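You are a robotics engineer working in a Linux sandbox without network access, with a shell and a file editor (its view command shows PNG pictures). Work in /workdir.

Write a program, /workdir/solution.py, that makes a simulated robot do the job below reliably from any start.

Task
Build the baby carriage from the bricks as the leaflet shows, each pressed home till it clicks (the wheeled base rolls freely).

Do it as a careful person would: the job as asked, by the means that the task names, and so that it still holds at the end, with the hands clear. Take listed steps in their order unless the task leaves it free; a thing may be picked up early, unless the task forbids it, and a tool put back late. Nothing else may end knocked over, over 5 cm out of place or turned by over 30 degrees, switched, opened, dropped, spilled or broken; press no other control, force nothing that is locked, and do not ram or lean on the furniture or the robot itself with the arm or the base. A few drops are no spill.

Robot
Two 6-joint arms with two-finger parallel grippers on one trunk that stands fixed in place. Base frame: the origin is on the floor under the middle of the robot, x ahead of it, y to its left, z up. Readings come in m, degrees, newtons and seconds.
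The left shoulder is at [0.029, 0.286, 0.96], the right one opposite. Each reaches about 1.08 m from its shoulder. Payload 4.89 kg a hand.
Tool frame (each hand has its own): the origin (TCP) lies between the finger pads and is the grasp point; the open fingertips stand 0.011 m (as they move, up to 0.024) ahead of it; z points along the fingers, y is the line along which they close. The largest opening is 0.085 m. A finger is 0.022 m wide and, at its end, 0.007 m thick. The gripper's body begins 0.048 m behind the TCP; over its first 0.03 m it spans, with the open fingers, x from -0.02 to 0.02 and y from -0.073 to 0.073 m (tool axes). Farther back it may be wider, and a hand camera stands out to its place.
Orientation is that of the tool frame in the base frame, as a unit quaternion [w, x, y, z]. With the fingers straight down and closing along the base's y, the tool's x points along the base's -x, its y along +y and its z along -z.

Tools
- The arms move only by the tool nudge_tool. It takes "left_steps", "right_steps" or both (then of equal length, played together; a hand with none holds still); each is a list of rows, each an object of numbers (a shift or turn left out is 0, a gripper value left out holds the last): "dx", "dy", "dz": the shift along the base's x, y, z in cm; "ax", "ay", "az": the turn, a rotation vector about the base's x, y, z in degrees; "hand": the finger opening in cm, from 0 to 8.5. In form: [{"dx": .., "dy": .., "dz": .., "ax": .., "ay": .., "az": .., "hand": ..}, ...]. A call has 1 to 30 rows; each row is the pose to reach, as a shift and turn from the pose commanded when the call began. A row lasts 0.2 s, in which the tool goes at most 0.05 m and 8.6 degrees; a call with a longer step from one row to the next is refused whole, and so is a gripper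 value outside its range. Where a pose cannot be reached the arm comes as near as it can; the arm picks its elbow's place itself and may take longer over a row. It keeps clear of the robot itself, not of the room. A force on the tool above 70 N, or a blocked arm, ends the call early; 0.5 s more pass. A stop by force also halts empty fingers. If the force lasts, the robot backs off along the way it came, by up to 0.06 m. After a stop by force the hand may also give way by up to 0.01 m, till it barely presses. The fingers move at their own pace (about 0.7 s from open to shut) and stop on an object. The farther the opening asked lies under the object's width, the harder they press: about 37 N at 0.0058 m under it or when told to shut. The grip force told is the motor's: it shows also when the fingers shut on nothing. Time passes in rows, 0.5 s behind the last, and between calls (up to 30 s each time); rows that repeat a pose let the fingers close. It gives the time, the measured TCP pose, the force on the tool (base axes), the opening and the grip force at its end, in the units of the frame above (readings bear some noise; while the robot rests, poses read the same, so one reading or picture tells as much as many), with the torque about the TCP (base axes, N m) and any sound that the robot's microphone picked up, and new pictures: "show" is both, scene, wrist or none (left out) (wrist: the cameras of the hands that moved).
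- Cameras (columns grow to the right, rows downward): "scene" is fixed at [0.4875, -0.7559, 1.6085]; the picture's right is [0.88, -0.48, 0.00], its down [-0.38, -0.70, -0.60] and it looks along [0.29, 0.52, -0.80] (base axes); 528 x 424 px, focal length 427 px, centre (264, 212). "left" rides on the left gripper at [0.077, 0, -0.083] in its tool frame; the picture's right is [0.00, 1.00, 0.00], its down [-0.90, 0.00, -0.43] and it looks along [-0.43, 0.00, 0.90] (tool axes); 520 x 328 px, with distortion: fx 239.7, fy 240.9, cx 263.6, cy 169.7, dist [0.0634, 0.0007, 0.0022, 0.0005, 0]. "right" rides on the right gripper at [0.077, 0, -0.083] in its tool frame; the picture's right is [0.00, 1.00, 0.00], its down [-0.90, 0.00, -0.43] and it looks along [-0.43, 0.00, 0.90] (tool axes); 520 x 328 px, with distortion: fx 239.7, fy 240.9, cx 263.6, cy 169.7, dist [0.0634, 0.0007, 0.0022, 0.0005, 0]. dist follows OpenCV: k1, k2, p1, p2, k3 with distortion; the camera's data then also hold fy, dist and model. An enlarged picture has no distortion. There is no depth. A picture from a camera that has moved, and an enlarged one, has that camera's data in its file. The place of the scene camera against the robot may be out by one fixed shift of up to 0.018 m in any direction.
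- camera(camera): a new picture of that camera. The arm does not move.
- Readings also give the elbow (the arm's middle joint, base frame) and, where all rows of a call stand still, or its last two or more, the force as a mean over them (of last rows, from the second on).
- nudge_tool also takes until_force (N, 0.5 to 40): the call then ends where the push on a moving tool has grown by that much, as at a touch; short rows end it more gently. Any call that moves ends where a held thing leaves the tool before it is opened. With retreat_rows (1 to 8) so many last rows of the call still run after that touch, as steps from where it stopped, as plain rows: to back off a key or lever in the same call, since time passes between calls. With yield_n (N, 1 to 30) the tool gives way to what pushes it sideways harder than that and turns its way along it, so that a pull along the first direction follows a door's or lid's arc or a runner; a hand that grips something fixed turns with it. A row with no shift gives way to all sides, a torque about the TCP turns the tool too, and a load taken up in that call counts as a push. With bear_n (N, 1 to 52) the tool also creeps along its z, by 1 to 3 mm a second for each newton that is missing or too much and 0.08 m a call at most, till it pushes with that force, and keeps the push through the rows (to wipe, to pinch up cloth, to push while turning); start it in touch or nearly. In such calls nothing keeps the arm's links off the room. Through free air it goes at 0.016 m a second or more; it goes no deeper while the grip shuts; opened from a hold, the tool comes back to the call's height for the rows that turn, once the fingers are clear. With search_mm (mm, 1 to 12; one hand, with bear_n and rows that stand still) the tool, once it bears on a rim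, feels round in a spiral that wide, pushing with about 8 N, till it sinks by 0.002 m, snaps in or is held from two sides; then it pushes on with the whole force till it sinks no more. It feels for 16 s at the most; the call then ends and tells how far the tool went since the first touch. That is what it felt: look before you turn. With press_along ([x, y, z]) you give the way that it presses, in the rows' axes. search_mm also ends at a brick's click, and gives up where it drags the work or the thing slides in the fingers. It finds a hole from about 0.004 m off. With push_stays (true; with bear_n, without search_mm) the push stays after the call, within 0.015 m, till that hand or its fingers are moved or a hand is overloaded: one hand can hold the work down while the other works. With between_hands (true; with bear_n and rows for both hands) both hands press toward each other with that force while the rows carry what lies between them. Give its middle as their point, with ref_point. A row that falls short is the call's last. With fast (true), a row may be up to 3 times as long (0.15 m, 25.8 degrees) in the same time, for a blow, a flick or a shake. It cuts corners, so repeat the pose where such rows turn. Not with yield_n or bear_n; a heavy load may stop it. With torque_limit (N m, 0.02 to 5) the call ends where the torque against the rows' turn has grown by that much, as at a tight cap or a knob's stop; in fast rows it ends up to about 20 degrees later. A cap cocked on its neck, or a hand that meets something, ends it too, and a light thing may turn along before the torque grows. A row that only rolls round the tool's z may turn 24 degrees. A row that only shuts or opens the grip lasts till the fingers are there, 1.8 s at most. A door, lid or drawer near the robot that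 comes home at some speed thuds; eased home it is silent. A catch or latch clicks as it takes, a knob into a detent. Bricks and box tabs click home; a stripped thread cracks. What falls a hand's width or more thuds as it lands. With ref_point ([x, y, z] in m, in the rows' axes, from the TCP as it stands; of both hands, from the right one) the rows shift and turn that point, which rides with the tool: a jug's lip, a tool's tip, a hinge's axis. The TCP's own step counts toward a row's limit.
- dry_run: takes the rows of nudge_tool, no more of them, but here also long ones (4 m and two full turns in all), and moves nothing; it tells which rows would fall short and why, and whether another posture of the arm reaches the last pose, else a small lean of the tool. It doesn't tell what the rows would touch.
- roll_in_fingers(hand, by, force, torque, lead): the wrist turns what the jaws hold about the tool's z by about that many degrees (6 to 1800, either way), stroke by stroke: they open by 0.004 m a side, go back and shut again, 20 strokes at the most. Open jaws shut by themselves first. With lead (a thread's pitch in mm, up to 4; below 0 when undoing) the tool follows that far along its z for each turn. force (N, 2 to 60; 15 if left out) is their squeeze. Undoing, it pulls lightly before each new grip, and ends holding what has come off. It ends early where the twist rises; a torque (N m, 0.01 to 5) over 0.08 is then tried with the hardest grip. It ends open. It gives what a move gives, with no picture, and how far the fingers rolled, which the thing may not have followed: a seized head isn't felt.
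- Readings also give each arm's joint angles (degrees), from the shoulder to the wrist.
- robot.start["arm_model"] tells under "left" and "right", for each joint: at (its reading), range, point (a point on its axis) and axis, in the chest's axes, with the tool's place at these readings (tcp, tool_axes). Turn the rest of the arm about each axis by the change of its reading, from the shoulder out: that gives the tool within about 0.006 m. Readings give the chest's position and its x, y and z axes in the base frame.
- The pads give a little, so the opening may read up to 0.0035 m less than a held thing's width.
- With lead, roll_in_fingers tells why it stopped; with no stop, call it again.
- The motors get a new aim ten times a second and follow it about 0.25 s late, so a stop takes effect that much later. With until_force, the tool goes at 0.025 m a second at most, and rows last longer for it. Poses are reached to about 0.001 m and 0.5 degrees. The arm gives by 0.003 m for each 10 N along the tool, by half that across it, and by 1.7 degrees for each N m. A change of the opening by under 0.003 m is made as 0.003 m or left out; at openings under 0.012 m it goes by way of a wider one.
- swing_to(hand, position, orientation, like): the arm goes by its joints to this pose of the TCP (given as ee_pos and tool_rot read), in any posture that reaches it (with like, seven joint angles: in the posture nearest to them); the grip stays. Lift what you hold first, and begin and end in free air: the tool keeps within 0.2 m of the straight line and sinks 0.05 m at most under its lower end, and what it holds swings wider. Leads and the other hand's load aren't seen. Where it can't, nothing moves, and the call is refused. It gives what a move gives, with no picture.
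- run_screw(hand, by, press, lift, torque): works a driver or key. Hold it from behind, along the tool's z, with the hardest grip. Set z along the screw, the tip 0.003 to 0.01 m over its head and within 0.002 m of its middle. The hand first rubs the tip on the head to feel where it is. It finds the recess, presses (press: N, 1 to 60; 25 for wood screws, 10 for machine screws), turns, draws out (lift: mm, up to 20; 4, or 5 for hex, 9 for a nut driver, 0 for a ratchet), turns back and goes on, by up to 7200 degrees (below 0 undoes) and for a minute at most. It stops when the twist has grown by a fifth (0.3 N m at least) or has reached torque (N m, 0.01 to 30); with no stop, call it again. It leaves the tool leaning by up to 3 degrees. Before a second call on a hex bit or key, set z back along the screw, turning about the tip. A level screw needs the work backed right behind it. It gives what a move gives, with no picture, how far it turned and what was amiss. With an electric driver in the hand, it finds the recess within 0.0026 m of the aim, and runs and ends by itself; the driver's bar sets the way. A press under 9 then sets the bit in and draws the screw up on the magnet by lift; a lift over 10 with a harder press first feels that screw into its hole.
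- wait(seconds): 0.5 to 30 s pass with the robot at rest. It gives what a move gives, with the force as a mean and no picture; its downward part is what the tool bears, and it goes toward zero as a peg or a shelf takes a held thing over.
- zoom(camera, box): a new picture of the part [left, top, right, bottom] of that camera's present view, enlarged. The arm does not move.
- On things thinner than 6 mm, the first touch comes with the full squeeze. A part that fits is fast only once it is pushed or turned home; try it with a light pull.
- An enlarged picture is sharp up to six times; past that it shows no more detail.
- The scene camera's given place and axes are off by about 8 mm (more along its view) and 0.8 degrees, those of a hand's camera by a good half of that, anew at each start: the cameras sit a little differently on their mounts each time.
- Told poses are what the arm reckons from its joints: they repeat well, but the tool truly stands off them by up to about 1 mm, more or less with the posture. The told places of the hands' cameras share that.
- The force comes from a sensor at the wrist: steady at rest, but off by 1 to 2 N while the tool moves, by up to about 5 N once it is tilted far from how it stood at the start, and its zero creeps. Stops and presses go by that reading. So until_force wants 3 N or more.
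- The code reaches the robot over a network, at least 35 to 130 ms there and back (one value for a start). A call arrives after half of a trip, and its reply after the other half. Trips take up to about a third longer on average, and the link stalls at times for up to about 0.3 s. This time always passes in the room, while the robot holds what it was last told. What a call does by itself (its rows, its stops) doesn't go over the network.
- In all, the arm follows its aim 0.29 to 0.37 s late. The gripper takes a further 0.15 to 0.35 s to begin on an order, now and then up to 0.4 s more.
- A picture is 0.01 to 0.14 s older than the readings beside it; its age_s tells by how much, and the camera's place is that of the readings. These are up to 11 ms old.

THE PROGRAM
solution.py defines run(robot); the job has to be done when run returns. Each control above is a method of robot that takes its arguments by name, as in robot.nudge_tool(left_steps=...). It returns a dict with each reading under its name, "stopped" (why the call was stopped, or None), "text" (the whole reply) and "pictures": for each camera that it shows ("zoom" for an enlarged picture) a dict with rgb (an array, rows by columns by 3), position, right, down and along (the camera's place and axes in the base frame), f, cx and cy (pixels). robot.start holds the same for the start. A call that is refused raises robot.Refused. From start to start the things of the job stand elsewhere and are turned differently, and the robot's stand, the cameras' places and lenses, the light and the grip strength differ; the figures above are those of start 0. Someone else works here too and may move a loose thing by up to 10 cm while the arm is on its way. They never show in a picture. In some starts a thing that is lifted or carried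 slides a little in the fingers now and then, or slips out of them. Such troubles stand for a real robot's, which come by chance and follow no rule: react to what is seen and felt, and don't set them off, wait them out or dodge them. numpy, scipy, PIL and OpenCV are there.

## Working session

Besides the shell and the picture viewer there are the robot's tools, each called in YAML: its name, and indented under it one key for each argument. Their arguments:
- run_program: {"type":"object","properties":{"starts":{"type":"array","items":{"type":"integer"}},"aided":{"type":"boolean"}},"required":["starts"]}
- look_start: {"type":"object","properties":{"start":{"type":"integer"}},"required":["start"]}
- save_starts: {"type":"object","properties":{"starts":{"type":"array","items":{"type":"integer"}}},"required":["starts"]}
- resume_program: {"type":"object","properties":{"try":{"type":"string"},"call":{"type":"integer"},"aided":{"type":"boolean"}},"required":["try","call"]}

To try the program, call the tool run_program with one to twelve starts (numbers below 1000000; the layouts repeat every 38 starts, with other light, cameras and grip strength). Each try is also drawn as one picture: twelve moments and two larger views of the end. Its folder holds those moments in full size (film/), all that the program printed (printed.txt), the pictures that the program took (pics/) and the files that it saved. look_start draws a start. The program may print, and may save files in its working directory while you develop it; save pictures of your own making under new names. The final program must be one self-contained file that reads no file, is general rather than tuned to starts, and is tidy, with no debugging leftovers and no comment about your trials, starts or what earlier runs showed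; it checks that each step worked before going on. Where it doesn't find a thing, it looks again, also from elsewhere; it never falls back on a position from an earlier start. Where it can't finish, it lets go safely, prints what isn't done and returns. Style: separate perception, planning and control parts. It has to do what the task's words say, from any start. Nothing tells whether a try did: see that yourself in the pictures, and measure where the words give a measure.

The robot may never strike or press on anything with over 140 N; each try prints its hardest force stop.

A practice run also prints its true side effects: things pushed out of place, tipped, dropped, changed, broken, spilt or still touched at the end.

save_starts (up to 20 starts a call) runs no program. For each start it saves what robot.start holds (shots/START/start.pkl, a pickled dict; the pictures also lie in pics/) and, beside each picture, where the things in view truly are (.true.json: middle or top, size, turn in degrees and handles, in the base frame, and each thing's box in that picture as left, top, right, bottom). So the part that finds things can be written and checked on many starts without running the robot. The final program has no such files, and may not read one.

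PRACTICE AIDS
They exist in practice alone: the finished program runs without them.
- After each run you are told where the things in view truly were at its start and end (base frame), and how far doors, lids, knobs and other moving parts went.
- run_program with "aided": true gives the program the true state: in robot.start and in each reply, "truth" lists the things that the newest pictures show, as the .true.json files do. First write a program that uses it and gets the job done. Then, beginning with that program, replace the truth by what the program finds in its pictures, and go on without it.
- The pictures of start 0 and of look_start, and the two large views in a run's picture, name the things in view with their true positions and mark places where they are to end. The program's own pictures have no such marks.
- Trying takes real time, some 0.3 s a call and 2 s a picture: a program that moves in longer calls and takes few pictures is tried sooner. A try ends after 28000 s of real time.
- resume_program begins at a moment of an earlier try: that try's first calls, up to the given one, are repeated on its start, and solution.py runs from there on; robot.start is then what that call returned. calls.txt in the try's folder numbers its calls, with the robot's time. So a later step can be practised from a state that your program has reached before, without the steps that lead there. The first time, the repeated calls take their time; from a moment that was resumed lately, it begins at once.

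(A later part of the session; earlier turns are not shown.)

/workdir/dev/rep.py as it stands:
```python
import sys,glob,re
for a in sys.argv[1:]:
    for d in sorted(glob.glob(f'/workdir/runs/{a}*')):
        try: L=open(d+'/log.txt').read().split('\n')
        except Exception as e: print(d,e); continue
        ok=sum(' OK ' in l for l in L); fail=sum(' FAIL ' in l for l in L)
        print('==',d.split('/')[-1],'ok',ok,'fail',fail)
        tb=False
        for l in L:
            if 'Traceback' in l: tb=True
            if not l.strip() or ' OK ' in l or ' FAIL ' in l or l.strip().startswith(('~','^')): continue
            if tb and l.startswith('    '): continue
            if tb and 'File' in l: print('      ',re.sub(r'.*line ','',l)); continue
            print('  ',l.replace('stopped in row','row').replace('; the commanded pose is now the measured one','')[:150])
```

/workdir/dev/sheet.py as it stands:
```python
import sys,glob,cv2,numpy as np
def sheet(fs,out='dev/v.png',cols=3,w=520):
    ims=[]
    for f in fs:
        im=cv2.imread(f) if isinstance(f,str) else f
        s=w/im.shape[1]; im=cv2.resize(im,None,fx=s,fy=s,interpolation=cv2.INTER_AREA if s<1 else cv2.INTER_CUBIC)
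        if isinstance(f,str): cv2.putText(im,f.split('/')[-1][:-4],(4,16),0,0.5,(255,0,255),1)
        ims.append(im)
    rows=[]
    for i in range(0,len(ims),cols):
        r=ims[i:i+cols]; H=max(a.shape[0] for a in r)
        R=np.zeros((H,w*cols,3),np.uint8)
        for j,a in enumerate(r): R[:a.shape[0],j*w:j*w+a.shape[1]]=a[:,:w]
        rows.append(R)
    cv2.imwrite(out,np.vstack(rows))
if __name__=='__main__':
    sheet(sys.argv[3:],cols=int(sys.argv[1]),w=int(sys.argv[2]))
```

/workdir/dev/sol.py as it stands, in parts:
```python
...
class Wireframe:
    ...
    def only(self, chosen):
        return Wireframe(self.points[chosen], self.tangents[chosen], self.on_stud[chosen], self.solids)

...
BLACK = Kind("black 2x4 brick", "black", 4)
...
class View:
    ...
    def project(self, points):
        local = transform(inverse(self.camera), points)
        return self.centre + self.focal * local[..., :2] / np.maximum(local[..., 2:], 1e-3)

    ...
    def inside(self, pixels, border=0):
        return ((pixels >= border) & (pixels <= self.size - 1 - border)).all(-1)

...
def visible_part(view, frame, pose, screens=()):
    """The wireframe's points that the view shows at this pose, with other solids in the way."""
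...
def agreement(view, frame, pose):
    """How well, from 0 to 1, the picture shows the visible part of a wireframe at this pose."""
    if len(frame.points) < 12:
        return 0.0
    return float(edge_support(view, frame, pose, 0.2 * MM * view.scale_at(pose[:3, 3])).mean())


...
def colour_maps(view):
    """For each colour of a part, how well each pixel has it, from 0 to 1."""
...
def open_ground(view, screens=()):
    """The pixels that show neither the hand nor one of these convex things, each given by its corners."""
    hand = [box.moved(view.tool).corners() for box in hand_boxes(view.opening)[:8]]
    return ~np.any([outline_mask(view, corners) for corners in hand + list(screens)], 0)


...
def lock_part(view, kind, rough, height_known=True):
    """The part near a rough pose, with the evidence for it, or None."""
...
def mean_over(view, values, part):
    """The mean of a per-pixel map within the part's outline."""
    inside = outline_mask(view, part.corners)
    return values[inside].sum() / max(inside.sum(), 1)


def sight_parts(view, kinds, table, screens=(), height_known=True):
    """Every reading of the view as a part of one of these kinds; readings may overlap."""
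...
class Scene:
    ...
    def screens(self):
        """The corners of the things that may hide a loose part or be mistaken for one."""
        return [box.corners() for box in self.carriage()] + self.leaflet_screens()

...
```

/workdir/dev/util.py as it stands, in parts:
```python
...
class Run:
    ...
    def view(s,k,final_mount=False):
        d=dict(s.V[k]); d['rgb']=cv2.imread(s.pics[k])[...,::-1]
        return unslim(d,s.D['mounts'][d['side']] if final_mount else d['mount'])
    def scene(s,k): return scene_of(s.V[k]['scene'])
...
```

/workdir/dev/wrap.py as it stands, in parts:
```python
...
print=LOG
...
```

run_program:
  starts: [87,88,89,90,91,92,93,94,95,96,97,98]
  aided: true

```text
start 87: the program ran to its end; ended at 866 s after 491 calls; force stops 0; side effects: none; picture: runs/026_start87/film.png
truly, at the start (base frame, m): grey wheeled base middle [0.789, 0.067, 0.758], turned -4.0 degrees; red two-by-two brick middle [0.66, -0.083, 0.752], turned -34.0 degrees; red two-by-two brick middle [0.789, -0.042, 0.752], turned 179.0 degrees; orange round brick middle [0.675, 0.384, 0.752], turned 168.0 degrees; white two-by-six building plate middle [0.76, -0.196, 0.745], turned -60.0 degrees; blue two-by-four brick middle [0.691, 0.187, 0.752], turned 6.0 degrees; blue two-by-four brick middle [0.633, -0.319, 0.752], turned 69.0 degrees; light blue two-by-two brick middle [0.807, 0.32, 0.752], turned -170.0 degrees; yellow two-by-four brick middle [0.914, 0.32, 0.752], turned 46.0 degrees; light blue two-by-two brick middle [0.92, -0.161, 0.752], turned 47.0 degrees; pink two-by-two building plate middle [0.85, 0.418, 0.745], turned 167.0 degrees; red two-by-two brick middle [0.777, 0.229, 0.752], turned 81.0 degrees;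 light green two-by-four brick middle [0.902, 0.227, 0.752], turned -115.0 degrees; red two-by-two brick middle [0.738, -0.382, 0.752], turned 72.0 degrees; light green two-by-three brick middle [0.692, 0.316, 0.752], turned -78.0 degrees; light green two-by-two sloped brick middle [0.849, -0.108, 0.752], turned -97.0 degrees
truly, at the end (base frame, m): grey wheeled base middle [0.724, 0.042, 0.758], turned 72.0 degrees; red two-by-two brick middle [0.714, 0.011, 0.848], turned 72.0 degrees; orange round brick middle [0.704, -0.019, 0.784], turned 72.0 degrees; white two-by-six building plate middle [0.729, 0.057, 0.797], turned 72.0 degrees; blue two-by-four brick middle [0.719, 0.026, 0.809], turned -108.0 degrees; blue two-by-four brick middle [0.739, 0.087, 0.809], turned 72.0 degrees; light blue two-by-two brick middle [0.714, 0.011, 0.829], turned 72.0 degrees; yellow two-by-four brick middle [0.729, 0.057, 0.829], turned 72.0 degrees; light blue two-by-two brick middle [0.744, 0.102, 0.829], turned 72.0 degrees; pink two-by-two building plate middle [0.724, 0.041, 0.841], turned 72.0 degrees; red two-by-two brick middle [0.719, 0.026, 0.784], turned -18.0 degrees; light green two-by-four brick middle [0.739, 0.087, 0.848], turned -108.0 degrees; red two-by-two brick middle [0.739, 0.087, 0.784], turned 162.0 degrees; light green two-by-three brick middle [0.732, 0.064, 0.867], turned 72.0 degrees; light green two-by-two sloped brick middle [0.744, 0.102, 0.867], turned 72.0 degrees; black two-by-four brick middle [0.71, -0.004, 0.886], turned -18.0 degrees

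start 88: the program ran to its end; ended at 872 s after 520 calls; force stops 0; side effects: none; picture: runs/026_start88/film.png
truly, at the start (base frame, m): grey wheeled base middle [0.89, -0.135, 0.758], turned -128.0 degrees; red two-by-two brick middle [0.942, -0.401, 0.752], turned -118.0 degrees; red two-by-two brick middle [0.861, -0.357, 0.752], turned 96.0 degrees; orange round brick middle [0.643, 0.201, 0.752], turned -150.0 degrees; white two-by-six building plate middle [0.697, -0.457, 0.745], turned 119.0 degrees; blue two-by-four brick middle [0.738, 0.271, 0.752], turned 67.0 degrees; blue two-by-four brick middle [0.673, -0.222, 0.752], turned -75.0 degrees; light blue two-by-two brick middle [0.692, 0.064, 0.752], turned 1.0 degrees; yellow two-by-four brick middle [0.953, 0.14, 0.752], turned 106.0 degrees; light blue two-by-two brick middle [0.738, -0.123, 0.752], turned 14.0 degrees; pink two-by-two building plate middle [0.784, 0.42, 0.745], turned 0.0 degrees; red two-by-two brick middle [0.84, 0.271, 0.752], turned -56.0 degrees; light green two-by-four brick middle [0.667, -0.016, 0.752], turned 82.0 degrees; red two-by-two brick middle [0.74, -0.233, 0.752], turned -77.0 degrees; light green two-by-three brick middle [0.835, 0.032, 0.752], turned 107.0 degrees; light green two-by-two sloped brick middle [0.783, -0.351, 0.752], turned -97.0 degrees
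truly, at the end (base frame, m): grey wheeled base middle [0.745, -0.069, 0.758], turned -137.0 degrees; red two-by-two brick middle [0.711, -0.103, 0.867], turned 133.0 degrees; red two-by-two brick middle [0.722, -0.092, 0.848], turned -47.0 degrees; orange round brick middle [0.699, -0.113, 0.784], turned 43.0 degrees; white two-by-six building plate middle [0.757, -0.058, 0.797], turned -137.0 degrees; blue two-by-four brick middle [0.734, -0.08, 0.809], turned -137.0 degrees; blue two-by-four brick middle [0.78, -0.036, 0.809], turned 43.0 degrees; light blue two-by-two brick middle [0.722, -0.092, 0.829], turned -137.0 degrees; yellow two-by-four brick middle [0.757, -0.059, 0.829], turned -137.0 degrees; light blue two-by-two brick middle [0.792, -0.026, 0.829], turned 43.0 degrees; pink two-by-two building plate middle [0.746, -0.07, 0.841], turned -136.0 degrees; red two-by-two brick middle [0.78, -0.036, 0.784], turned -46.0 degrees; light green two-by-four brick middle [0.781, -0.037, 0.848], turned 43.0 degrees; red two-by-two brick middle [0.734, -0.08, 0.784], turned 133.0 degrees; light green two-by-three brick middle [0.763, -0.053, 0.867], turned -136.0 degrees; light green two-by-two sloped brick middle [0.792, -0.026, 0.867], turned 43.0 degrees

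start 89: the program ran to its end; ended at 811 s after 459 calls; force stops 0; side effects: none; picture: runs/026_start89/film.png
truly, at the start (base frame, m): grey wheeled base middle [0.873, 0.053, 0.758], turned 76.0 degrees; red two-by-two brick middle [0.865, -0.13, 0.752], turned 121.0 degrees; red two-by-two brick middle [0.694, -0.391, 0.752], turned -164.0 degrees; orange round brick middle [0.683, 0.474, 0.752], turned -85.0 degrees; white two-by-six building plate middle [0.708, -0.134, 0.745], turned -11.0 degrees; blue two-by-four brick middle [0.615, 0.424, 0.752], turned -43.0 degrees; blue two-by-four brick middle [0.741, -0.248, 0.752], turned -42.0 degrees; light blue two-by-two brick middle [0.845, 0.509, 0.752], turned 101.0 degrees; yellow two-by-four brick middle [0.744, 0.19, 0.752], turned -34.0 degrees; light blue two-by-two brick middle [0.622, -0.242, 0.752], turned 72.0 degrees; pink two-by-two building plate middle [0.866, 0.265, 0.745], turned -151.0 degrees; red two-by-two brick middle [0.747, 0.264, 0.752], turned 84.0 degrees; light green two-by-four brick middle [0.704, 0.353, 0.752], turned 179.0 degrees; red two-by-two brick middle [0.842, -0.225, 0.752], turned 148.0 degrees; light green two-by-three brick middle [0.885, 0.344, 0.752], turned -45.0 degrees; light green two-by-two sloped brick middle [0.633, -0.411, 0.752], turned -98.0 degrees
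truly, at the end (base frame, m): grey wheeled base middle [0.762, 0.004, 0.758], turned 75.0 degrees; red two-by-two brick middle [0.75, -0.042, 0.867], turned -15.0 degrees; red two-by-two brick middle [0.775, 0.051, 0.784], turned -105.0 degrees; orange round brick middle [0.745, -0.057, 0.784], turned 165.0 degrees; white two-by-six building plate middle [0.767, 0.02, 0.797], turned 75.0 degrees; blue two-by-four brick middle [0.775, 0.05, 0.809], turned 75.0 degrees; blue two-by-four brick middle [0.758, -0.011, 0.809], turned -105.0 degrees; light blue two-by-two brick middle [0.754, -0.027, 0.829], turned -15.0 degrees; yellow two-by-four brick middle [0.767, 0.02, 0.829], turned 75.0 degrees; light blue two-by-two brick middle [0.78, 0.066, 0.829], turned 165.0 degrees; pink two-by-two building plate middle [0.763, 0.004, 0.841], turned 74.0 degrees; red two-by-two brick middle [0.758, -0.011, 0.784], turned -15.0 degrees; light green two-by-four brick middle [0.776, 0.05, 0.848], turned -105.0 degrees; red two-by-two brick middle [0.754, -0.027, 0.848], turned 75.0 degrees; light green two-by-three brick middle [0.769, 0.027, 0.867], turned 75.0 degrees; light green two-by-two sloped brick middle [0.78, 0.066, 0.867], turned 75.0 degrees

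start 90: the program ran to its end; ended at 914 s after 585 calls; force stops 0; side effects: none; picture: runs/026_start90/film.png
truly, at the start (base frame, m): grey wheeled base middle [0.871, 0.049, 0.758], turned -94.0 degrees; red two-by-two brick middle [0.744, -0.42, 0.752], turned 160.0 degrees; red two-by-two brick middle [0.772, 0.141, 0.752], turned -17.0 degrees; orange round brick middle [0.77, 0.217, 0.752], turned 137.0 degrees; white two-by-six building plate middle [0.679, -0.337, 0.745], turned -86.0 degrees; blue two-by-four brick middle [0.733, 0.348, 0.752], turned -44.0 degrees; blue two-by-four brick middle [0.761, -0.118, 0.752], turned -9.0 degrees; light blue two-by-two brick middle [0.708, 0.185, 0.752], turned -58.0 degrees; yellow two-by-four brick middle [0.932, 0.433, 0.752], turned 147.0 degrees; light blue two-by-two brick middle [0.807, -0.172, 0.752], turned 179.0 degrees; pink two-by-two building plate middle [0.69, 0.044, 0.745], turned -59.0 degrees; red two-by-two brick middle [0.769, 0.456, 0.752], turned -41.0 degrees; light green two-by-four brick middle [0.634, 0.227, 0.752], turned -114.0 degrees; red two-by-two brick middle [0.934, -0.102, 0.752], turned -56.0 degrees; light green two-by-three brick middle [0.815, 0.294, 0.752], turned 75.0 degrees; light green two-by-two sloped brick middle [0.708, -0.251, 0.752], turned -125.0 degrees
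truly, at the end (base frame, m): grey wheeled base middle [0.763, 0.003, 0.758], turned -103.0 degrees; red two-by-two brick middle [0.759, -0.013, 0.784], turned 77.0 degrees; red two-by-two brick middle [0.774, 0.05, 0.784], turned 77.0 degrees; orange round brick middle [0.748, -0.059, 0.784], turned 77.0 degrees; white two-by-six building plate middle [0.767, 0.018, 0.797], turned 77.0 degrees; blue two-by-four brick middle [0.76, -0.013, 0.809], turned -103.0 degrees; blue two-by-four brick middle [0.774, 0.049, 0.809], turned 76.0 degrees; light blue two-by-two brick middle [0.778, 0.065, 0.829], turned -13.0 degrees; yellow two-by-four brick middle [0.767, 0.018, 0.829], turned -103.0 degrees; light blue two-by-two brick middle [0.756, -0.028, 0.828], turned 77.0 degrees; pink two-by-two building plate middle [0.764, 0.003, 0.841], turned -13.0 degrees; red two-by-two brick middle [0.756, -0.029, 0.848], turned 167.0 degrees; light green two-by-four brick middle [0.775, 0.049, 0.848], turned -103.0 degrees; red two-by-two brick middle [0.753, -0.044, 0.867], turned 167.0 degrees; light green two-by-three brick middle [0.769, 0.026, 0.867], turned 77.0 degrees; light green two-by-two sloped brick middle [0.779, 0.065, 0.867], turned 77.0 degrees

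start 91: the program ran to its end; ended at 880 s after 517 calls; force stops 0; side effects: none; picture: runs/026_start91/film.png
truly, at the start (base frame, m): grey wheeled base middle [0.75, -0.03, 0.758], turned -158.0 degrees; red two-by-two brick middle [0.783, -0.212, 0.752], turned 97.0 degrees; red two-by-two brick middle [0.957, -0.002, 0.752], turned 63.0 degrees; orange round brick middle [0.845, 0.081, 0.752], turned -129.0 degrees; white two-by-six building plate middle [0.903, -0.094, 0.745], turned 83.0 degrees; blue two-by-four brick middle [0.927, 0.366, 0.752], turned 41.0 degrees; blue two-by-four brick middle [0.928, -0.192, 0.752], turned 24.0 degrees; light blue two-by-two brick middle [0.721, 0.204, 0.752], turned -1.0 degrees; yellow two-by-four brick middle [0.824, 0.433, 0.752], turned -61.0 degrees; light blue two-by-two brick middle [0.937, -0.348, 0.752], turned 61.0 degrees; pink two-by-two building plate middle [0.855, 0.283, 0.745], turned 143.0 degrees; red two-by-two brick middle [0.821, 0.554, 0.752], turned 150.0 degrees; light green two-by-four brick middle [0.701, 0.416, 0.752], turned 73.0 degrees; red two-by-two brick middle [0.909, 0.098, 0.752], turned -120.0 degrees; light green two-by-three brick middle [0.972, 0.143, 0.752], turned 61.0 degrees; light green two-by-two sloped brick middle [0.688, -0.183, 0.752], turned 158.0 degrees
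truly, at the end (base frame, m): grey wheeled base middle [0.767, -0.009, 0.758], turned -120.0 degrees; red two-by-two brick middle [0.76, -0.023, 0.784], turned -30.0 degrees; red two-by-two brick middle [0.752, -0.038, 0.848], turned 150.0 degrees; orange round brick middle [0.735, -0.065, 0.784], turned 150.0 degrees; white two-by-six building plate middle [0.776, 0.004, 0.797], turned 60.0 degrees; blue two-by-four brick middle [0.76, -0.023, 0.809], turned -120.0 degrees; blue two-by-four brick middle [0.792, 0.032, 0.809], turned 60.0 degrees; light blue two-by-two brick middle [0.752, -0.037, 0.829], turned -120.0 degrees; yellow two-by-four brick middle [0.776, 0.004, 0.829], turned 60.0 degrees; light blue two-by-two brick middle [0.8, 0.046, 0.829], turned 150.0 degrees; pink two-by-two building plate middle [0.768, -0.01, 0.841], turned 60.0 degrees; red two-by-two brick middle [0.792, 0.032, 0.784], turned 150.0 degrees; light green two-by-four brick middle [0.792, 0.032, 0.848], turned 60.0 degrees; red two-by-two brick middle [0.745, -0.052, 0.867], turned 150.0 degrees; light green two-by-three brick middle [0.78, 0.011, 0.867], turned -120.0 degrees; light green two-by-two sloped brick middle [0.8, 0.046, 0.867], turned 60.0 degrees

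start 92: the program ran to its end; ended at 806 s after 488 calls; force stops 0; side effects: none; picture: runs/026_start92/film.png
truly, at the start (base frame, m): grey wheeled base middle [0.901, -0.148, 0.758], turned 93.0 degrees; red two-by-two brick middle [0.71, -0.364, 0.752], turned -175.0 degrees; red two-by-two brick middle [0.709, -0.309, 0.752], turned -89.0 degrees; orange round brick middle [0.732, 0.281, 0.752], turned -23.0 degrees; white two-by-six building plate middle [0.684, -0.165, 0.745], turned 68.0 degrees; blue two-by-four brick middle [0.64, 0.15, 0.752], turned 107.0 degrees; blue two-by-four brick middle [0.79, -0.124, 0.752], turned 25.0 degrees; light blue two-by-two brick middle [0.883, 0.058, 0.752], turned -82.0 degrees; yellow two-by-four brick middle [0.923, 0.175, 0.752], turned 172.0 degrees; light blue two-by-two brick middle [0.682, -0.521, 0.752], turned 109.0 degrees; pink two-by-two building plate middle [0.81, 0.176, 0.745], turned 56.0 degrees; red two-by-two brick middle [0.887, -0.019, 0.752], turned 124.0 degrees; light green two-by-four brick middle [0.728, 0.036, 0.752], turned 34.0 degrees; red two-by-two brick middle [0.912, -0.268, 0.752], turned -155.0 degrees; light green two-by-three brick middle [0.784, -0.054, 0.752], turned -37.0 degrees; light green two-by-two sloped brick middle [0.864, -0.404, 0.752], turned -90.0 degrees
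truly, at the end (base frame, m): grey wheeled base middle [0.727, 0.005, 0.758], turned 60.0 degrees; red two-by-two brick middle [0.719, -0.009, 0.784], turned 149.0 degrees; red two-by-two brick middle [0.751, 0.046, 0.784], turned -30.0 degrees; orange round brick middle [0.694, -0.05, 0.784], turned -120.0 degrees; white two-by-six building plate middle [0.735, 0.018, 0.797], turned 60.0 degrees; blue two-by-four brick middle [0.751, 0.046, 0.809], turned -121.0 degrees; blue two-by-four brick middle [0.719, -0.009, 0.809], turned -120.0 degrees; light blue two-by-two brick middle [0.76, 0.06, 0.829], turned -31.0 degrees; yellow two-by-four brick middle [0.735, 0.018, 0.829], turned -120.0 degrees; light blue two-by-two brick middle [0.711, -0.023, 0.829], turned 60.0 degrees; pink two-by-two building plate middle [0.727, 0.004, 0.841], turned -30.0 degrees; red two-by-two brick middle [0.703, -0.037, 0.867], turned -31.0 degrees; light green two-by-four brick middle [0.752, 0.046, 0.848], turned 59.0 degrees; red two-by-two brick middle [0.711, -0.023, 0.848], turned 59.0 degrees; light green two-by-three brick middle [0.74, 0.025, 0.867], turned -121.0 degrees; light green two-by-two sloped brick middle [0.76, 0.059, 0.867], turned 59.0 degrees

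start 93: the program ran to its end; ended at 892 s after 538 calls; force stops 0; side effects: none; picture: runs/026_start93/film.png
truly, at the start (base frame, m): grey wheeled base middle [0.719, 0.12, 0.758], turned -4.0 degrees; red two-by-two brick middle [0.692, -0.237, 0.752], turned 129.0 degrees; red two-by-two brick middle [0.945, -0.085, 0.752], turned -151.0 degrees; orange round brick middle [0.606, 0.25, 0.752], turned -20.0 degrees; white two-by-six building plate middle [0.846, -0.115, 0.745], turned -10.0 degrees; blue two-by-four brick middle [0.976, 0.409, 0.752], turned -101.0 degrees; blue two-by-four brick middle [0.698, 0.005, 0.752], turned -115.0 degrees; light blue two-by-two brick middle [0.708, 0.312, 0.752], turned -55.0 degrees; yellow two-by-four brick middle [0.92, 0.016, 0.752], turned -109.0 degrees; light blue two-by-two brick middle [0.846, -0.026, 0.752], turned -128.0 degrees; pink two-by-two building plate middle [0.912, 0.29, 0.745], turned -62.0 degrees; red two-by-two brick middle [0.827, 0.263, 0.752], turned -93.0 degrees; light green two-by-four brick middle [0.673, 0.377, 0.752], turned -165.0 degrees; red two-by-two brick middle [0.683, -0.162, 0.752], turned 108.0 degrees; light green two-by-three brick middle [0.949, 0.132, 0.752], turned 146.0 degrees; light green two-by-two sloped brick middle [0.65, -0.332, 0.752], turned -7.0 degrees
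truly, at the end (base frame, m): grey wheeled base middle [0.745, 0.079, 0.758], turned -45.0 degrees; red two-by-two brick middle [0.768, 0.057, 0.848], turned 45.0 degrees; red two-by-two brick middle [0.779, 0.046, 0.867], turned 135.0 degrees; orange round brick middle [0.79, 0.034, 0.784], turned -45.0 degrees; white two-by-six building plate middle [0.733, 0.09, 0.797], turned 135.0 degrees; blue two-by-four brick middle [0.711, 0.113, 0.809], turned -45.0 degrees; blue two-by-four brick middle [0.756, 0.068, 0.809], turned 135.0 degrees; light blue two-by-two brick middle [0.768, 0.057, 0.829], turned -135.0 degrees; yellow two-by-four brick middle [0.734, 0.091, 0.829], turned -45.0 degrees; light blue two-by-two brick middle [0.7, 0.125, 0.829], turned -45.0 degrees; pink two-by-two building plate middle [0.745, 0.079, 0.841], turned -135.0 degrees; red two-by-two brick middle [0.756, 0.068, 0.784], turned -135.0 degrees; light green two-by-four brick middle [0.711, 0.113, 0.848], turned -45.0 degrees; red two-by-two brick middle [0.711, 0.113, 0.784], turned -135.0 degrees; light green two-by-three brick middle [0.728, 0.096, 0.867], turned -45.0 degrees; light green two-by-two sloped brick middle [0.7, 0.125, 0.867], turned 135.0 degrees

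start 94: the program ran to its end; ended at 929 s after 544 calls; force stops 0; side effects: none; picture: runs/026_start94/film.png
truly, at the start (base frame, m): grey wheeled base middle [0.714, -0.176, 0.758], turned -37.0 degrees; red two-by-two brick middle [0.882, -0.376, 0.752], turned 124.0 degrees; red two-by-two brick middle [0.739, 0.05, 0.752], turned -108.0 degrees; orange round brick middle [0.716, -0.024, 0.752], turned 159.0 degrees; white two-by-six building plate middle [0.864, -0.198, 0.745], turned 51.0 degrees; blue two-by-four brick middle [0.704, 0.12, 0.752], turned -5.0 degrees; blue two-by-four brick middle [0.768, -0.522, 0.752], turned 21.0 degrees; light blue two-by-two brick middle [0.73, 0.249, 0.752], turned -52.0 degrees; yellow two-by-four brick middle [0.89, -0.029, 0.752], turned 130.0 degrees; light blue two-by-two brick middle [0.679, -0.431, 0.752], turned 1.0 degrees; pink two-by-two building plate middle [0.661, 0.394, 0.745], turned -51.0 degrees; red two-by-two brick middle [0.858, 0.381, 0.752], turned 58.0 degrees; light green two-by-four brick middle [0.973, 0.32, 0.752], turned -1.0 degrees; red two-by-two brick middle [0.77, -0.38, 0.752], turned 42.0 degrees; light green two-by-three brick middle [0.741, 0.323, 0.752], turned 176.0 degrees; light green two-by-two sloped brick middle [0.663, -0.565, 0.752], turned 138.0 degrees
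truly, at the end (base frame, m): grey wheeled base middle [0.705, -0.112, 0.758], turned -120.0 degrees; red two-by-two brick middle [0.682, -0.154, 0.867], turned -30.0 degrees; red two-by-two brick middle [0.697, -0.126, 0.784], turned 150.0 degrees; orange round brick middle [0.673, -0.168, 0.784], turned 60.0 degrees; white two-by-six building plate middle [0.713, -0.098, 0.797], turned 60.0 degrees; blue two-by-four brick middle [0.697, -0.126, 0.809], turned -120.0 degrees; blue two-by-four brick middle [0.729, -0.071, 0.809], turned 60.0 degrees; light blue two-by-two brick middle [0.737, -0.057, 0.829], turned -30.0 degrees; yellow two-by-four brick middle [0.713, -0.098, 0.829], turned -120.0 degrees; light blue two-by-two brick middle [0.69, -0.14, 0.829], turned -120.0 degrees; pink two-by-two building plate middle [0.706, -0.112, 0.841], turned 150.0 degrees; red two-by-two brick middle [0.729, -0.07, 0.784], turned 150.0 degrees; light green two-by-four brick middle [0.73, -0.071, 0.848], turned 60.0 degrees; red two-by-two brick middle [0.69, -0.14, 0.848], turned -30.0 degrees; light green two-by-three brick middle [0.718, -0.092, 0.867], turned -120.0 degrees; light green two-by-two sloped brick middle [0.738, -0.057, 0.867], turned 60.0 degrees

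start 95: the program ran to its end; ended at 841 s after 538 calls; force stops 0; side effects: none; picture: runs/026_start95/film.png
truly, at the start (base frame, m): grey wheeled base middle [0.706, -0.03, 0.758], turned 106.0 degrees; red two-by-two brick middle [0.945, -0.213, 0.752], turned 23.0 degrees; red two-by-two brick middle [0.638, -0.157, 0.752], turned -53.0 degrees; orange round brick middle [0.814, 0.014, 0.752], turned 75.0 degrees; white two-by-six building plate middle [0.661, -0.557, 0.745], turned 114.0 degrees; blue two-by-four brick middle [0.827, 0.134, 0.752], turned -34.0 degrees; blue two-by-four brick middle [0.714, -0.199, 0.752], turned -91.0 degrees; light blue two-by-two brick middle [0.717, 0.341, 0.752], turned -44.0 degrees; yellow two-by-four brick middle [0.9, -0.138, 0.752], turned -39.0 degrees; light blue two-by-two brick middle [0.924, -0.303, 0.752], turned 58.0 degrees; pink two-by-two building plate middle [0.655, 0.115, 0.745], turned 59.0 degrees; red two-by-two brick middle [0.683, 0.198, 0.752], turned -86.0 degrees; light green two-by-four brick middle [0.826, 0.305, 0.752], turned -13.0 degrees; red two-by-two brick middle [0.841, -0.238, 0.752], turned -41.0 degrees; light green two-by-three brick middle [0.928, 0.091, 0.752], turned -57.0 degrees; light green two-by-two sloped brick middle [0.671, -0.308, 0.752], turned -91.0 degrees
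truly, at the end (base frame, m): grey wheeled base middle [0.71, -0.029, 0.758], turned 105.0 degrees; red two-by-two brick middle [0.723, -0.075, 0.867], turned -75.0 degrees; red two-by-two brick middle [0.697, 0.018, 0.784], turned 105.0 degrees; orange round brick middle [0.727, -0.09, 0.784], turned 15.0 degrees; white two-by-six building plate middle [0.706, -0.013, 0.797], turned -75.0 degrees; blue two-by-four brick middle [0.714, -0.044, 0.809], turned -75.0 degrees; blue two-by-four brick middle [0.697, 0.018, 0.809], turned -74.0 degrees; light blue two-by-two brick middle [0.719, -0.059, 0.829], turned -165.0 degrees; yellow two-by-four brick middle [0.706, -0.013, 0.829], turned 105.0 degrees; light blue two-by-two brick middle [0.693, 0.033, 0.829], turned -164.0 degrees; pink two-by-two building plate middle [0.71, -0.029, 0.841], turned 16.0 degrees; red two-by-two brick middle [0.714, -0.044, 0.784], turned -165.0 degrees; light green two-by-four brick middle [0.697, 0.018, 0.848], turned 106.0 degrees; red two-by-two brick middle [0.719, -0.059, 0.848], turned -74.0 degrees; light green two-by-three brick middle [0.704, -0.005, 0.867], turned 106.0 degrees; light green two-by-two sloped brick middle [0.693, 0.033, 0.867], turned 106.0 degrees

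start 96: the program ran to its end; ended at 886 s after 568 calls; force stops 0; side effects: none; picture: runs/026_start96/film.png
truly, at the start (base frame, m): grey wheeled base middle [0.783, 0.053, 0.758], turned -18.0 degrees; red two-by-two brick middle [0.75, -0.463, 0.752], turned 108.0 degrees; red two-by-two brick middle [0.629, 0.124, 0.752], turned 2.0 degrees; orange round brick middle [0.846, 0.375, 0.752], turned 106.0 degrees; white two-by-six building plate middle [0.727, -0.35, 0.745], turned -84.0 degrees; blue two-by-four brick middle [0.886, 0.495, 0.752], turned -168.0 degrees; blue two-by-four brick middle [0.86, -0.108, 0.752], turned -171.0 degrees; light blue two-by-two brick middle [0.962, 0.394, 0.752], turned -25.0 degrees; yellow two-by-four brick middle [0.84, 0.218, 0.752], turned -178.0 degrees; light blue two-by-two brick middle [0.671, -0.172, 0.752], turned -54.0 degrees; pink two-by-two building plate middle [0.816, 0.159, 0.745], turned 96.0 degrees; red two-by-two brick middle [0.891, 0.301, 0.752], turned -75.0 degrees; light green two-by-four brick middle [0.672, 0.293, 0.752], turned -82.0 degrees; red two-by-two brick middle [0.771, -0.136, 0.752], turned 12.0 degrees; light green two-by-three brick middle [0.81, 0.295, 0.752], turned 6.0 degrees; light green two-by-two sloped brick middle [0.729, -0.258, 0.752], turned -85.0 degrees
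truly, at the end (base frame, m): grey wheeled base middle [0.756, 0.065, 0.758], turned -61.0 degrees; red two-by-two brick middle [0.773, 0.037, 0.848], turned 29.0 degrees; red two-by-two brick middle [0.733, 0.107, 0.784], turned 119.0 degrees; orange round brick middle [0.788, 0.009, 0.784], turned 29.0 degrees; white two-by-six building plate middle [0.749, 0.079, 0.797], turned 119.0 degrees; blue two-by-four brick middle [0.765, 0.051, 0.809], turned 119.0 degrees; blue two-by-four brick middle [0.733, 0.107, 0.809], turned -61.0 degrees; light blue two-by-two brick middle [0.725, 0.121, 0.829], turned 119.0 degrees; yellow two-by-four brick middle [0.749, 0.079, 0.829], turned -61.0 degrees; light blue two-by-two brick middle [0.773, 0.037, 0.828], turned -151.0 degrees; pink two-by-two building plate middle [0.757, 0.065, 0.841], turned 119.0 degrees; red two-by-two brick middle [0.781, 0.023, 0.867], turned -151.0 degrees; light green two-by-four brick middle [0.733, 0.107, 0.848], turned 119.0 degrees; red two-by-two brick middle [0.764, 0.051, 0.784], turned -61.0 degrees; light green two-by-three brick middle [0.745, 0.086, 0.867], turned 119.0 degrees; light green two-by-two sloped brick middle [0.726, 0.121, 0.867], turned 119.0 degrees

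start 97: the program ran to its end; ended at 957 s after 536 calls; force stops 0; side effects: none; picture: runs/026_start97/film.png
truly, at the start (base frame, m): grey wheeled base middle [0.934, -0.088, 0.758], turned 57.0 degrees; red two-by-two brick middle [0.76, -0.303, 0.752], turned -141.0 degrees; red two-by-two brick middle [0.719, -0.455, 0.752], turned -44.0 degrees; orange round brick middle [0.859, 0.368, 0.752], turned 18.0 degrees; white two-by-six building plate middle [0.772, -0.208, 0.745], turned 47.0 degrees; blue two-by-four brick middle [0.948, 0.391, 0.752], turned 89.0 degrees; blue two-by-four brick middle [0.662, -0.179, 0.752], turned 92.0 degrees; light blue two-by-two brick middle [0.742, 0.034, 0.752], turned 23.0 degrees; yellow two-by-four brick middle [0.654, 0.011, 0.752], turned 9.0 degrees; light blue two-by-two brick middle [0.641, -0.264, 0.752], turned 56.0 degrees; pink two-by-two building plate middle [0.837, 0.051, 0.745], turned -134.0 degrees; red two-by-two brick middle [0.671, 0.386, 0.752], turned 80.0 degrees; light green two-by-four brick middle [0.742, 0.169, 0.752], turned -58.0 degrees; red two-by-two brick middle [0.681, -0.518, 0.752], turned -120.0 degrees; light green two-by-three brick middle [0.766, 0.253, 0.752], turned 179.0 degrees; light green two-by-two sloped brick middle [0.833, -0.386, 0.752], turned 168.0 degrees
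truly, at the end (base frame, m): grey wheeled base middle [0.764, -0.057, 0.758], turned 45.0 degrees; red two-by-two brick middle [0.731, -0.092, 0.867], turned 46.0 degrees; red two-by-two brick middle [0.742, -0.08, 0.848], turned -135.0 degrees; orange round brick middle [0.719, -0.103, 0.784], turned -135.0 degrees; white two-by-six building plate middle [0.775, -0.046, 0.797], turned 45.0 degrees; blue two-by-four brick middle [0.798, -0.023, 0.809], turned 45.0 degrees; blue two-by-four brick middle [0.753, -0.069, 0.809], turned -135.0 degrees; light blue two-by-two brick middle [0.742, -0.08, 0.829], turned -135.0 degrees; yellow two-by-four brick middle [0.775, -0.046, 0.829], turned 45.0 degrees; light blue two-by-two brick middle [0.809, -0.012, 0.829], turned 135.0 degrees; pink two-by-two building plate middle [0.764, -0.057, 0.841], turned 45.0 degrees; red two-by-two brick middle [0.798, -0.023, 0.784], turned 135.0 degrees; light green two-by-four brick middle [0.798, -0.023, 0.848], turned 45.0 degrees; red two-by-two brick middle [0.753, -0.068, 0.784], turned 135.0 degrees; light green two-by-three brick middle [0.781, -0.04, 0.867], turned -135.0 degrees; light green two-by-two sloped brick middle [0.809, -0.012, 0.867], turned 45.0 degrees

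start 98: the program ran to its end; ended at 739 s after 439 calls; force stops 0; side effects: none; picture: runs/026_start98/film.png
truly, at the start (base frame, m): grey wheeled base middle [0.658, 0.037, 0.758], turned -107.0 degrees; red two-by-two brick middle [0.84, -0.213, 0.752], turned -44.0 degrees; red two-by-two brick middle [0.807, -0.124, 0.752], turned -82.0 degrees; orange round brick middle [0.726, 0.197, 0.752], turned 176.0 degrees; white two-by-six building plate middle [0.765, -0.419, 0.745], turned 35.0 degrees; blue two-by-four brick middle [0.954, -0.1, 0.752], turned 79.0 degrees; blue two-by-four brick middle [0.721, -0.254, 0.752], turned 124.0 degrees; light blue two-by-two brick middle [0.895, 0.165, 0.752], turned 151.0 degrees; yellow two-by-four brick middle [0.867, -0.046, 0.752], turned 90.0 degrees; light blue two-by-two brick middle [0.63, -0.168, 0.752], turned 10.0 degrees; pink two-by-two building plate middle [0.816, 0.045, 0.745], turned 165.0 degrees; red two-by-two brick middle [0.818, 0.241, 0.752], turned 129.0 degrees; light green two-by-four brick middle [0.727, 0.278, 0.752], turned 89.0 degrees; red two-by-two brick middle [0.634, -0.344, 0.752], turned 20.0 degrees; light green two-by-three brick middle [0.769, -0.021, 0.752], turned 80.0 degrees; light green two-by-two sloped brick middle [0.747, -0.136, 0.752], turned 99.0 degrees
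truly, at the end (base frame, m): grey wheeled base middle [0.664, 0.049, 0.758], turned -109.0 degrees; red two-by-two brick middle [0.654, 0.018, 0.848], turned 161.0 degrees; red two-by-two brick middle [0.659, 0.034, 0.784], turned 161.0 degrees; orange round brick middle [0.643, -0.012, 0.784], turned 71.0 degrees; white two-by-six building plate middle [0.669, 0.064, 0.797], turned 71.0 degrees; blue two-by-four brick middle [0.679, 0.094, 0.809], turned 71.0 degrees; blue two-by-four brick middle [0.659, 0.034, 0.809], turned 71.0 degrees; light blue two-by-two brick middle [0.684, 0.109, 0.829], turned -109.0 degrees; yellow two-by-four brick middle [0.669, 0.064, 0.829], turned 71.0 degrees; light blue two-by-two brick middle [0.654, 0.018, 0.829], turned -109.0 degrees; pink two-by-two building plate middle [0.664, 0.049, 0.841], turned 71.0 degrees; red two-by-two brick middle [0.649, 0.003, 0.867], turned -19.0 degrees; light green two-by-four brick middle [0.68, 0.094, 0.848], turned -109.0 degrees; red two-by-two brick middle [0.679, 0.094, 0.784], turned 71.0 degrees; light green two-by-three brick middle [0.672, 0.071, 0.867], turned 71.0 degrees; light green two-by-two sloped brick middle [0.685, 0.109, 0.867], turned 71.0 degrees
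```

```bash
cd /workdir; python3 dev/rep.py 026 | grep -v "moving the\|offset" | cut -c1-150 | head -120
```

```text
== 026_start87 ok 17 fail 0
    150.2 #68 v27 trouble: the wheeled base slipped out of the fingers
    213.1 #95 v32 trouble: the fingers did not close on the green 2x3 slope
    866.0 #491 v109 built 17 cpu 130 mem 322
== 026_start88 ok 17 fail 0
    255.6 #140 v40 trouble: the fingers did not close on the red 2x2 brick
    871.9 #520 v112 built 17 cpu 109 mem 323
== 026_start89 ok 17 fail 1
    507.8 #284 v68 trouble: the fingers did not close on the pink 2x2 plate
    811.0 #459 v105 built 17 cpu 107 mem 323
== 026_start90 ok 17 fail 0
    232.3 #118 v35 trouble: the fingers did not close on the red 2x2 brick
    409.9 #241 v58 trouble: the blue 2x4 brick slipped out of the fingers
    520.8 #310 v71 trouble: the light blue 2x2 brick slipped out of the fingers
    914.0 #585 v123 built 17 cpu 128 mem 322
== 026_start91 ok 17 fail 3
    879.8 #517 v115 built 17 cpu 115 mem 321
== 026_start92 ok 17 fail 0
    390.8 #228 v59 trouble: the fingers did not close on the light blue 2x2 brick
    805.8 #488 v106 built 17 cpu 112 mem 326
== 026_start93 ok 17 fail 3
    106.1 #57 v25 looking for: black 2x4 brick
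    122.7 #66 v29    stray black 2x4 brick 4 at [1000.96  671.2   750.16] fit [941.8  695.87 765.63] lean 77 low 7.6 score -0.11
    146.6 #77 v34    stray black 2x4 brick 5 at [703.38 237.6  750.16] fit [700.98 238.03 749.89] lean 0 low -0.1 score 0.21
    162.8 #80 v35 trouble: something new lies on the building site
    892.2 #538 v125 built 17 cpu 129 mem 389
== 026_start94 ok 17 fail 3
    929.2 #544 v119 built 17 cpu 115 mem 322
== 026_start95 ok 17 fail 3
    576.1 #379 v89 trouble: the green 2x4 brick is not where it was
    840.7 #538 v119 built 17 cpu 110 mem 324
== 026_start96 ok 17 fail 3
    314.2 #176 v47 trouble: the fingers did not close on the blue 2x4 brick
    886.2 #568 v126 built 17 cpu 122 mem 321
== 026_start97 ok 17 fail 0
    454.9 #257 v63 trouble: the light blue 2x2 brick slipped out of the fingers
    456.9 #259 v64 looking for: black 2x4 brick
    473.5 #269 v69    stray black 2x4 brick 5 at [ 569.84 -241.91  750.  ] fit [ 529.86 -341.97  811.78] lean 98 low 38.5 score -0.01
    501.5 #280 v74    stray black 2x4 brick 5 at [ 570.56 -351.62  750.  ] fit [ 506.6  -450.83  804.23] lean 70 low 28.4 score 0.00
    529.2 #291 v79    stray black 2x4 brick 5 at [ 570.53 -425.62  750.  ] fit [ 506.82 -479.53  825.66] lean 6 low 72.6 score -0.07
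    824.1 #459 v119 trouble: the red 2x2 brick slipped out of the fingers
    918.7 #515 v130 trouble: the black 2x4 brick slipped out of the fingers
    956.8 #536 v135 built 17 cpu 148 mem 325
== 026_start98 ok 17 fail 3
    353.9 #211 v56 trouble: the yellow 2x4 brick met something on its way down
    738.5 #439 v104 built 17 cpu 104 mem 326
```

```bash
cd /workdir; ls runs/026_start97 runs/026_start97/film; cat > dev/t45.py <<'E'
from util import *
ims=[]
for name,ks,tgt in (('026_start93',range(12),(0.701,0.238)),('026_start97',(64,),None)):
    R=Run(name)
    for k in ks:
        v=R.view(k,True); sc=R.scene(26 if tgt else k)
        if tgt is None: p=[p for p in sc.loose if p.kind is BLACK][0]
        else: p=[p for p in R.scene(36).loose if p.kind is BLACK][0]
        if not v.inside(v.project(p.centre),5): continue
        m=colour_maps(v); fr=visible_part(v,BLACK.wireframe,p.pose); free=open_ground(v,sc.screens())
        print(name,k,'mask %.2f'%mean_over(v,m['black']>0,p),'free %.2f'%mean_over(v,free,p),'agree %.2f studs %.2f'%(agreement(v,fr,p.pose),agreement(v,fr.only(fr.on_stud),p.pose)),'lock',bool(lock_part(v,BLACK,p.pose)),len(sight_parts(v,[BLACK],sc.table,sc.screens())))
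        c=v.project(p.centre); ims.append(cv2.resize(cv2.getRectSubPix(v.rgb[...,::-1].copy(),(160,160),(float(c[0]),float(c[1]))),(400,400),interpolation=cv2.INTER_CUBIC))
cv2.imwrite('/workdir/dev/v.png',np.hstack(ims))
E
python3 dev/t45.py
```

```text
runs/026_start97:
calls.txt
data.pkl
film
film.png
log.txt
moves.txt
pics
printed.txt
solution.py

runs/026_start97/film:
00_0s.png
01_28s.png
02_99s.png
03_130s.png
04_167s.png
05_234s.png
06_290s.png
07_404s.png
08_513s.png
09_638s.png
10_879s.png
11_957s.png
026_start93 0 mask 0.71 free 1.00 agree 0.46 studs 0.20 lock False 0
026_start93 1 mask 0.72 free 1.00 agree 0.48 studs 0.22 lock False 0
026_start93 2 mask 0.14 free 1.00 agree 0.65 studs 0.55 lock True 0
026_start93 3 mask 0.18 free 1.00 agree 0.70 studs 0.58 lock True 0Traceback (most recent call last):
  File "/workdir/dev/t45.py", line 7, in <module>
    if tgt is None: p=[p for p in sc.loose if p.kind is BLACK][0]
                      ~~~~~~~~~~~~~~~~~~~~~~~~~~~~~~~~~~~~~~~~^^^
IndexError: list index out of range
```

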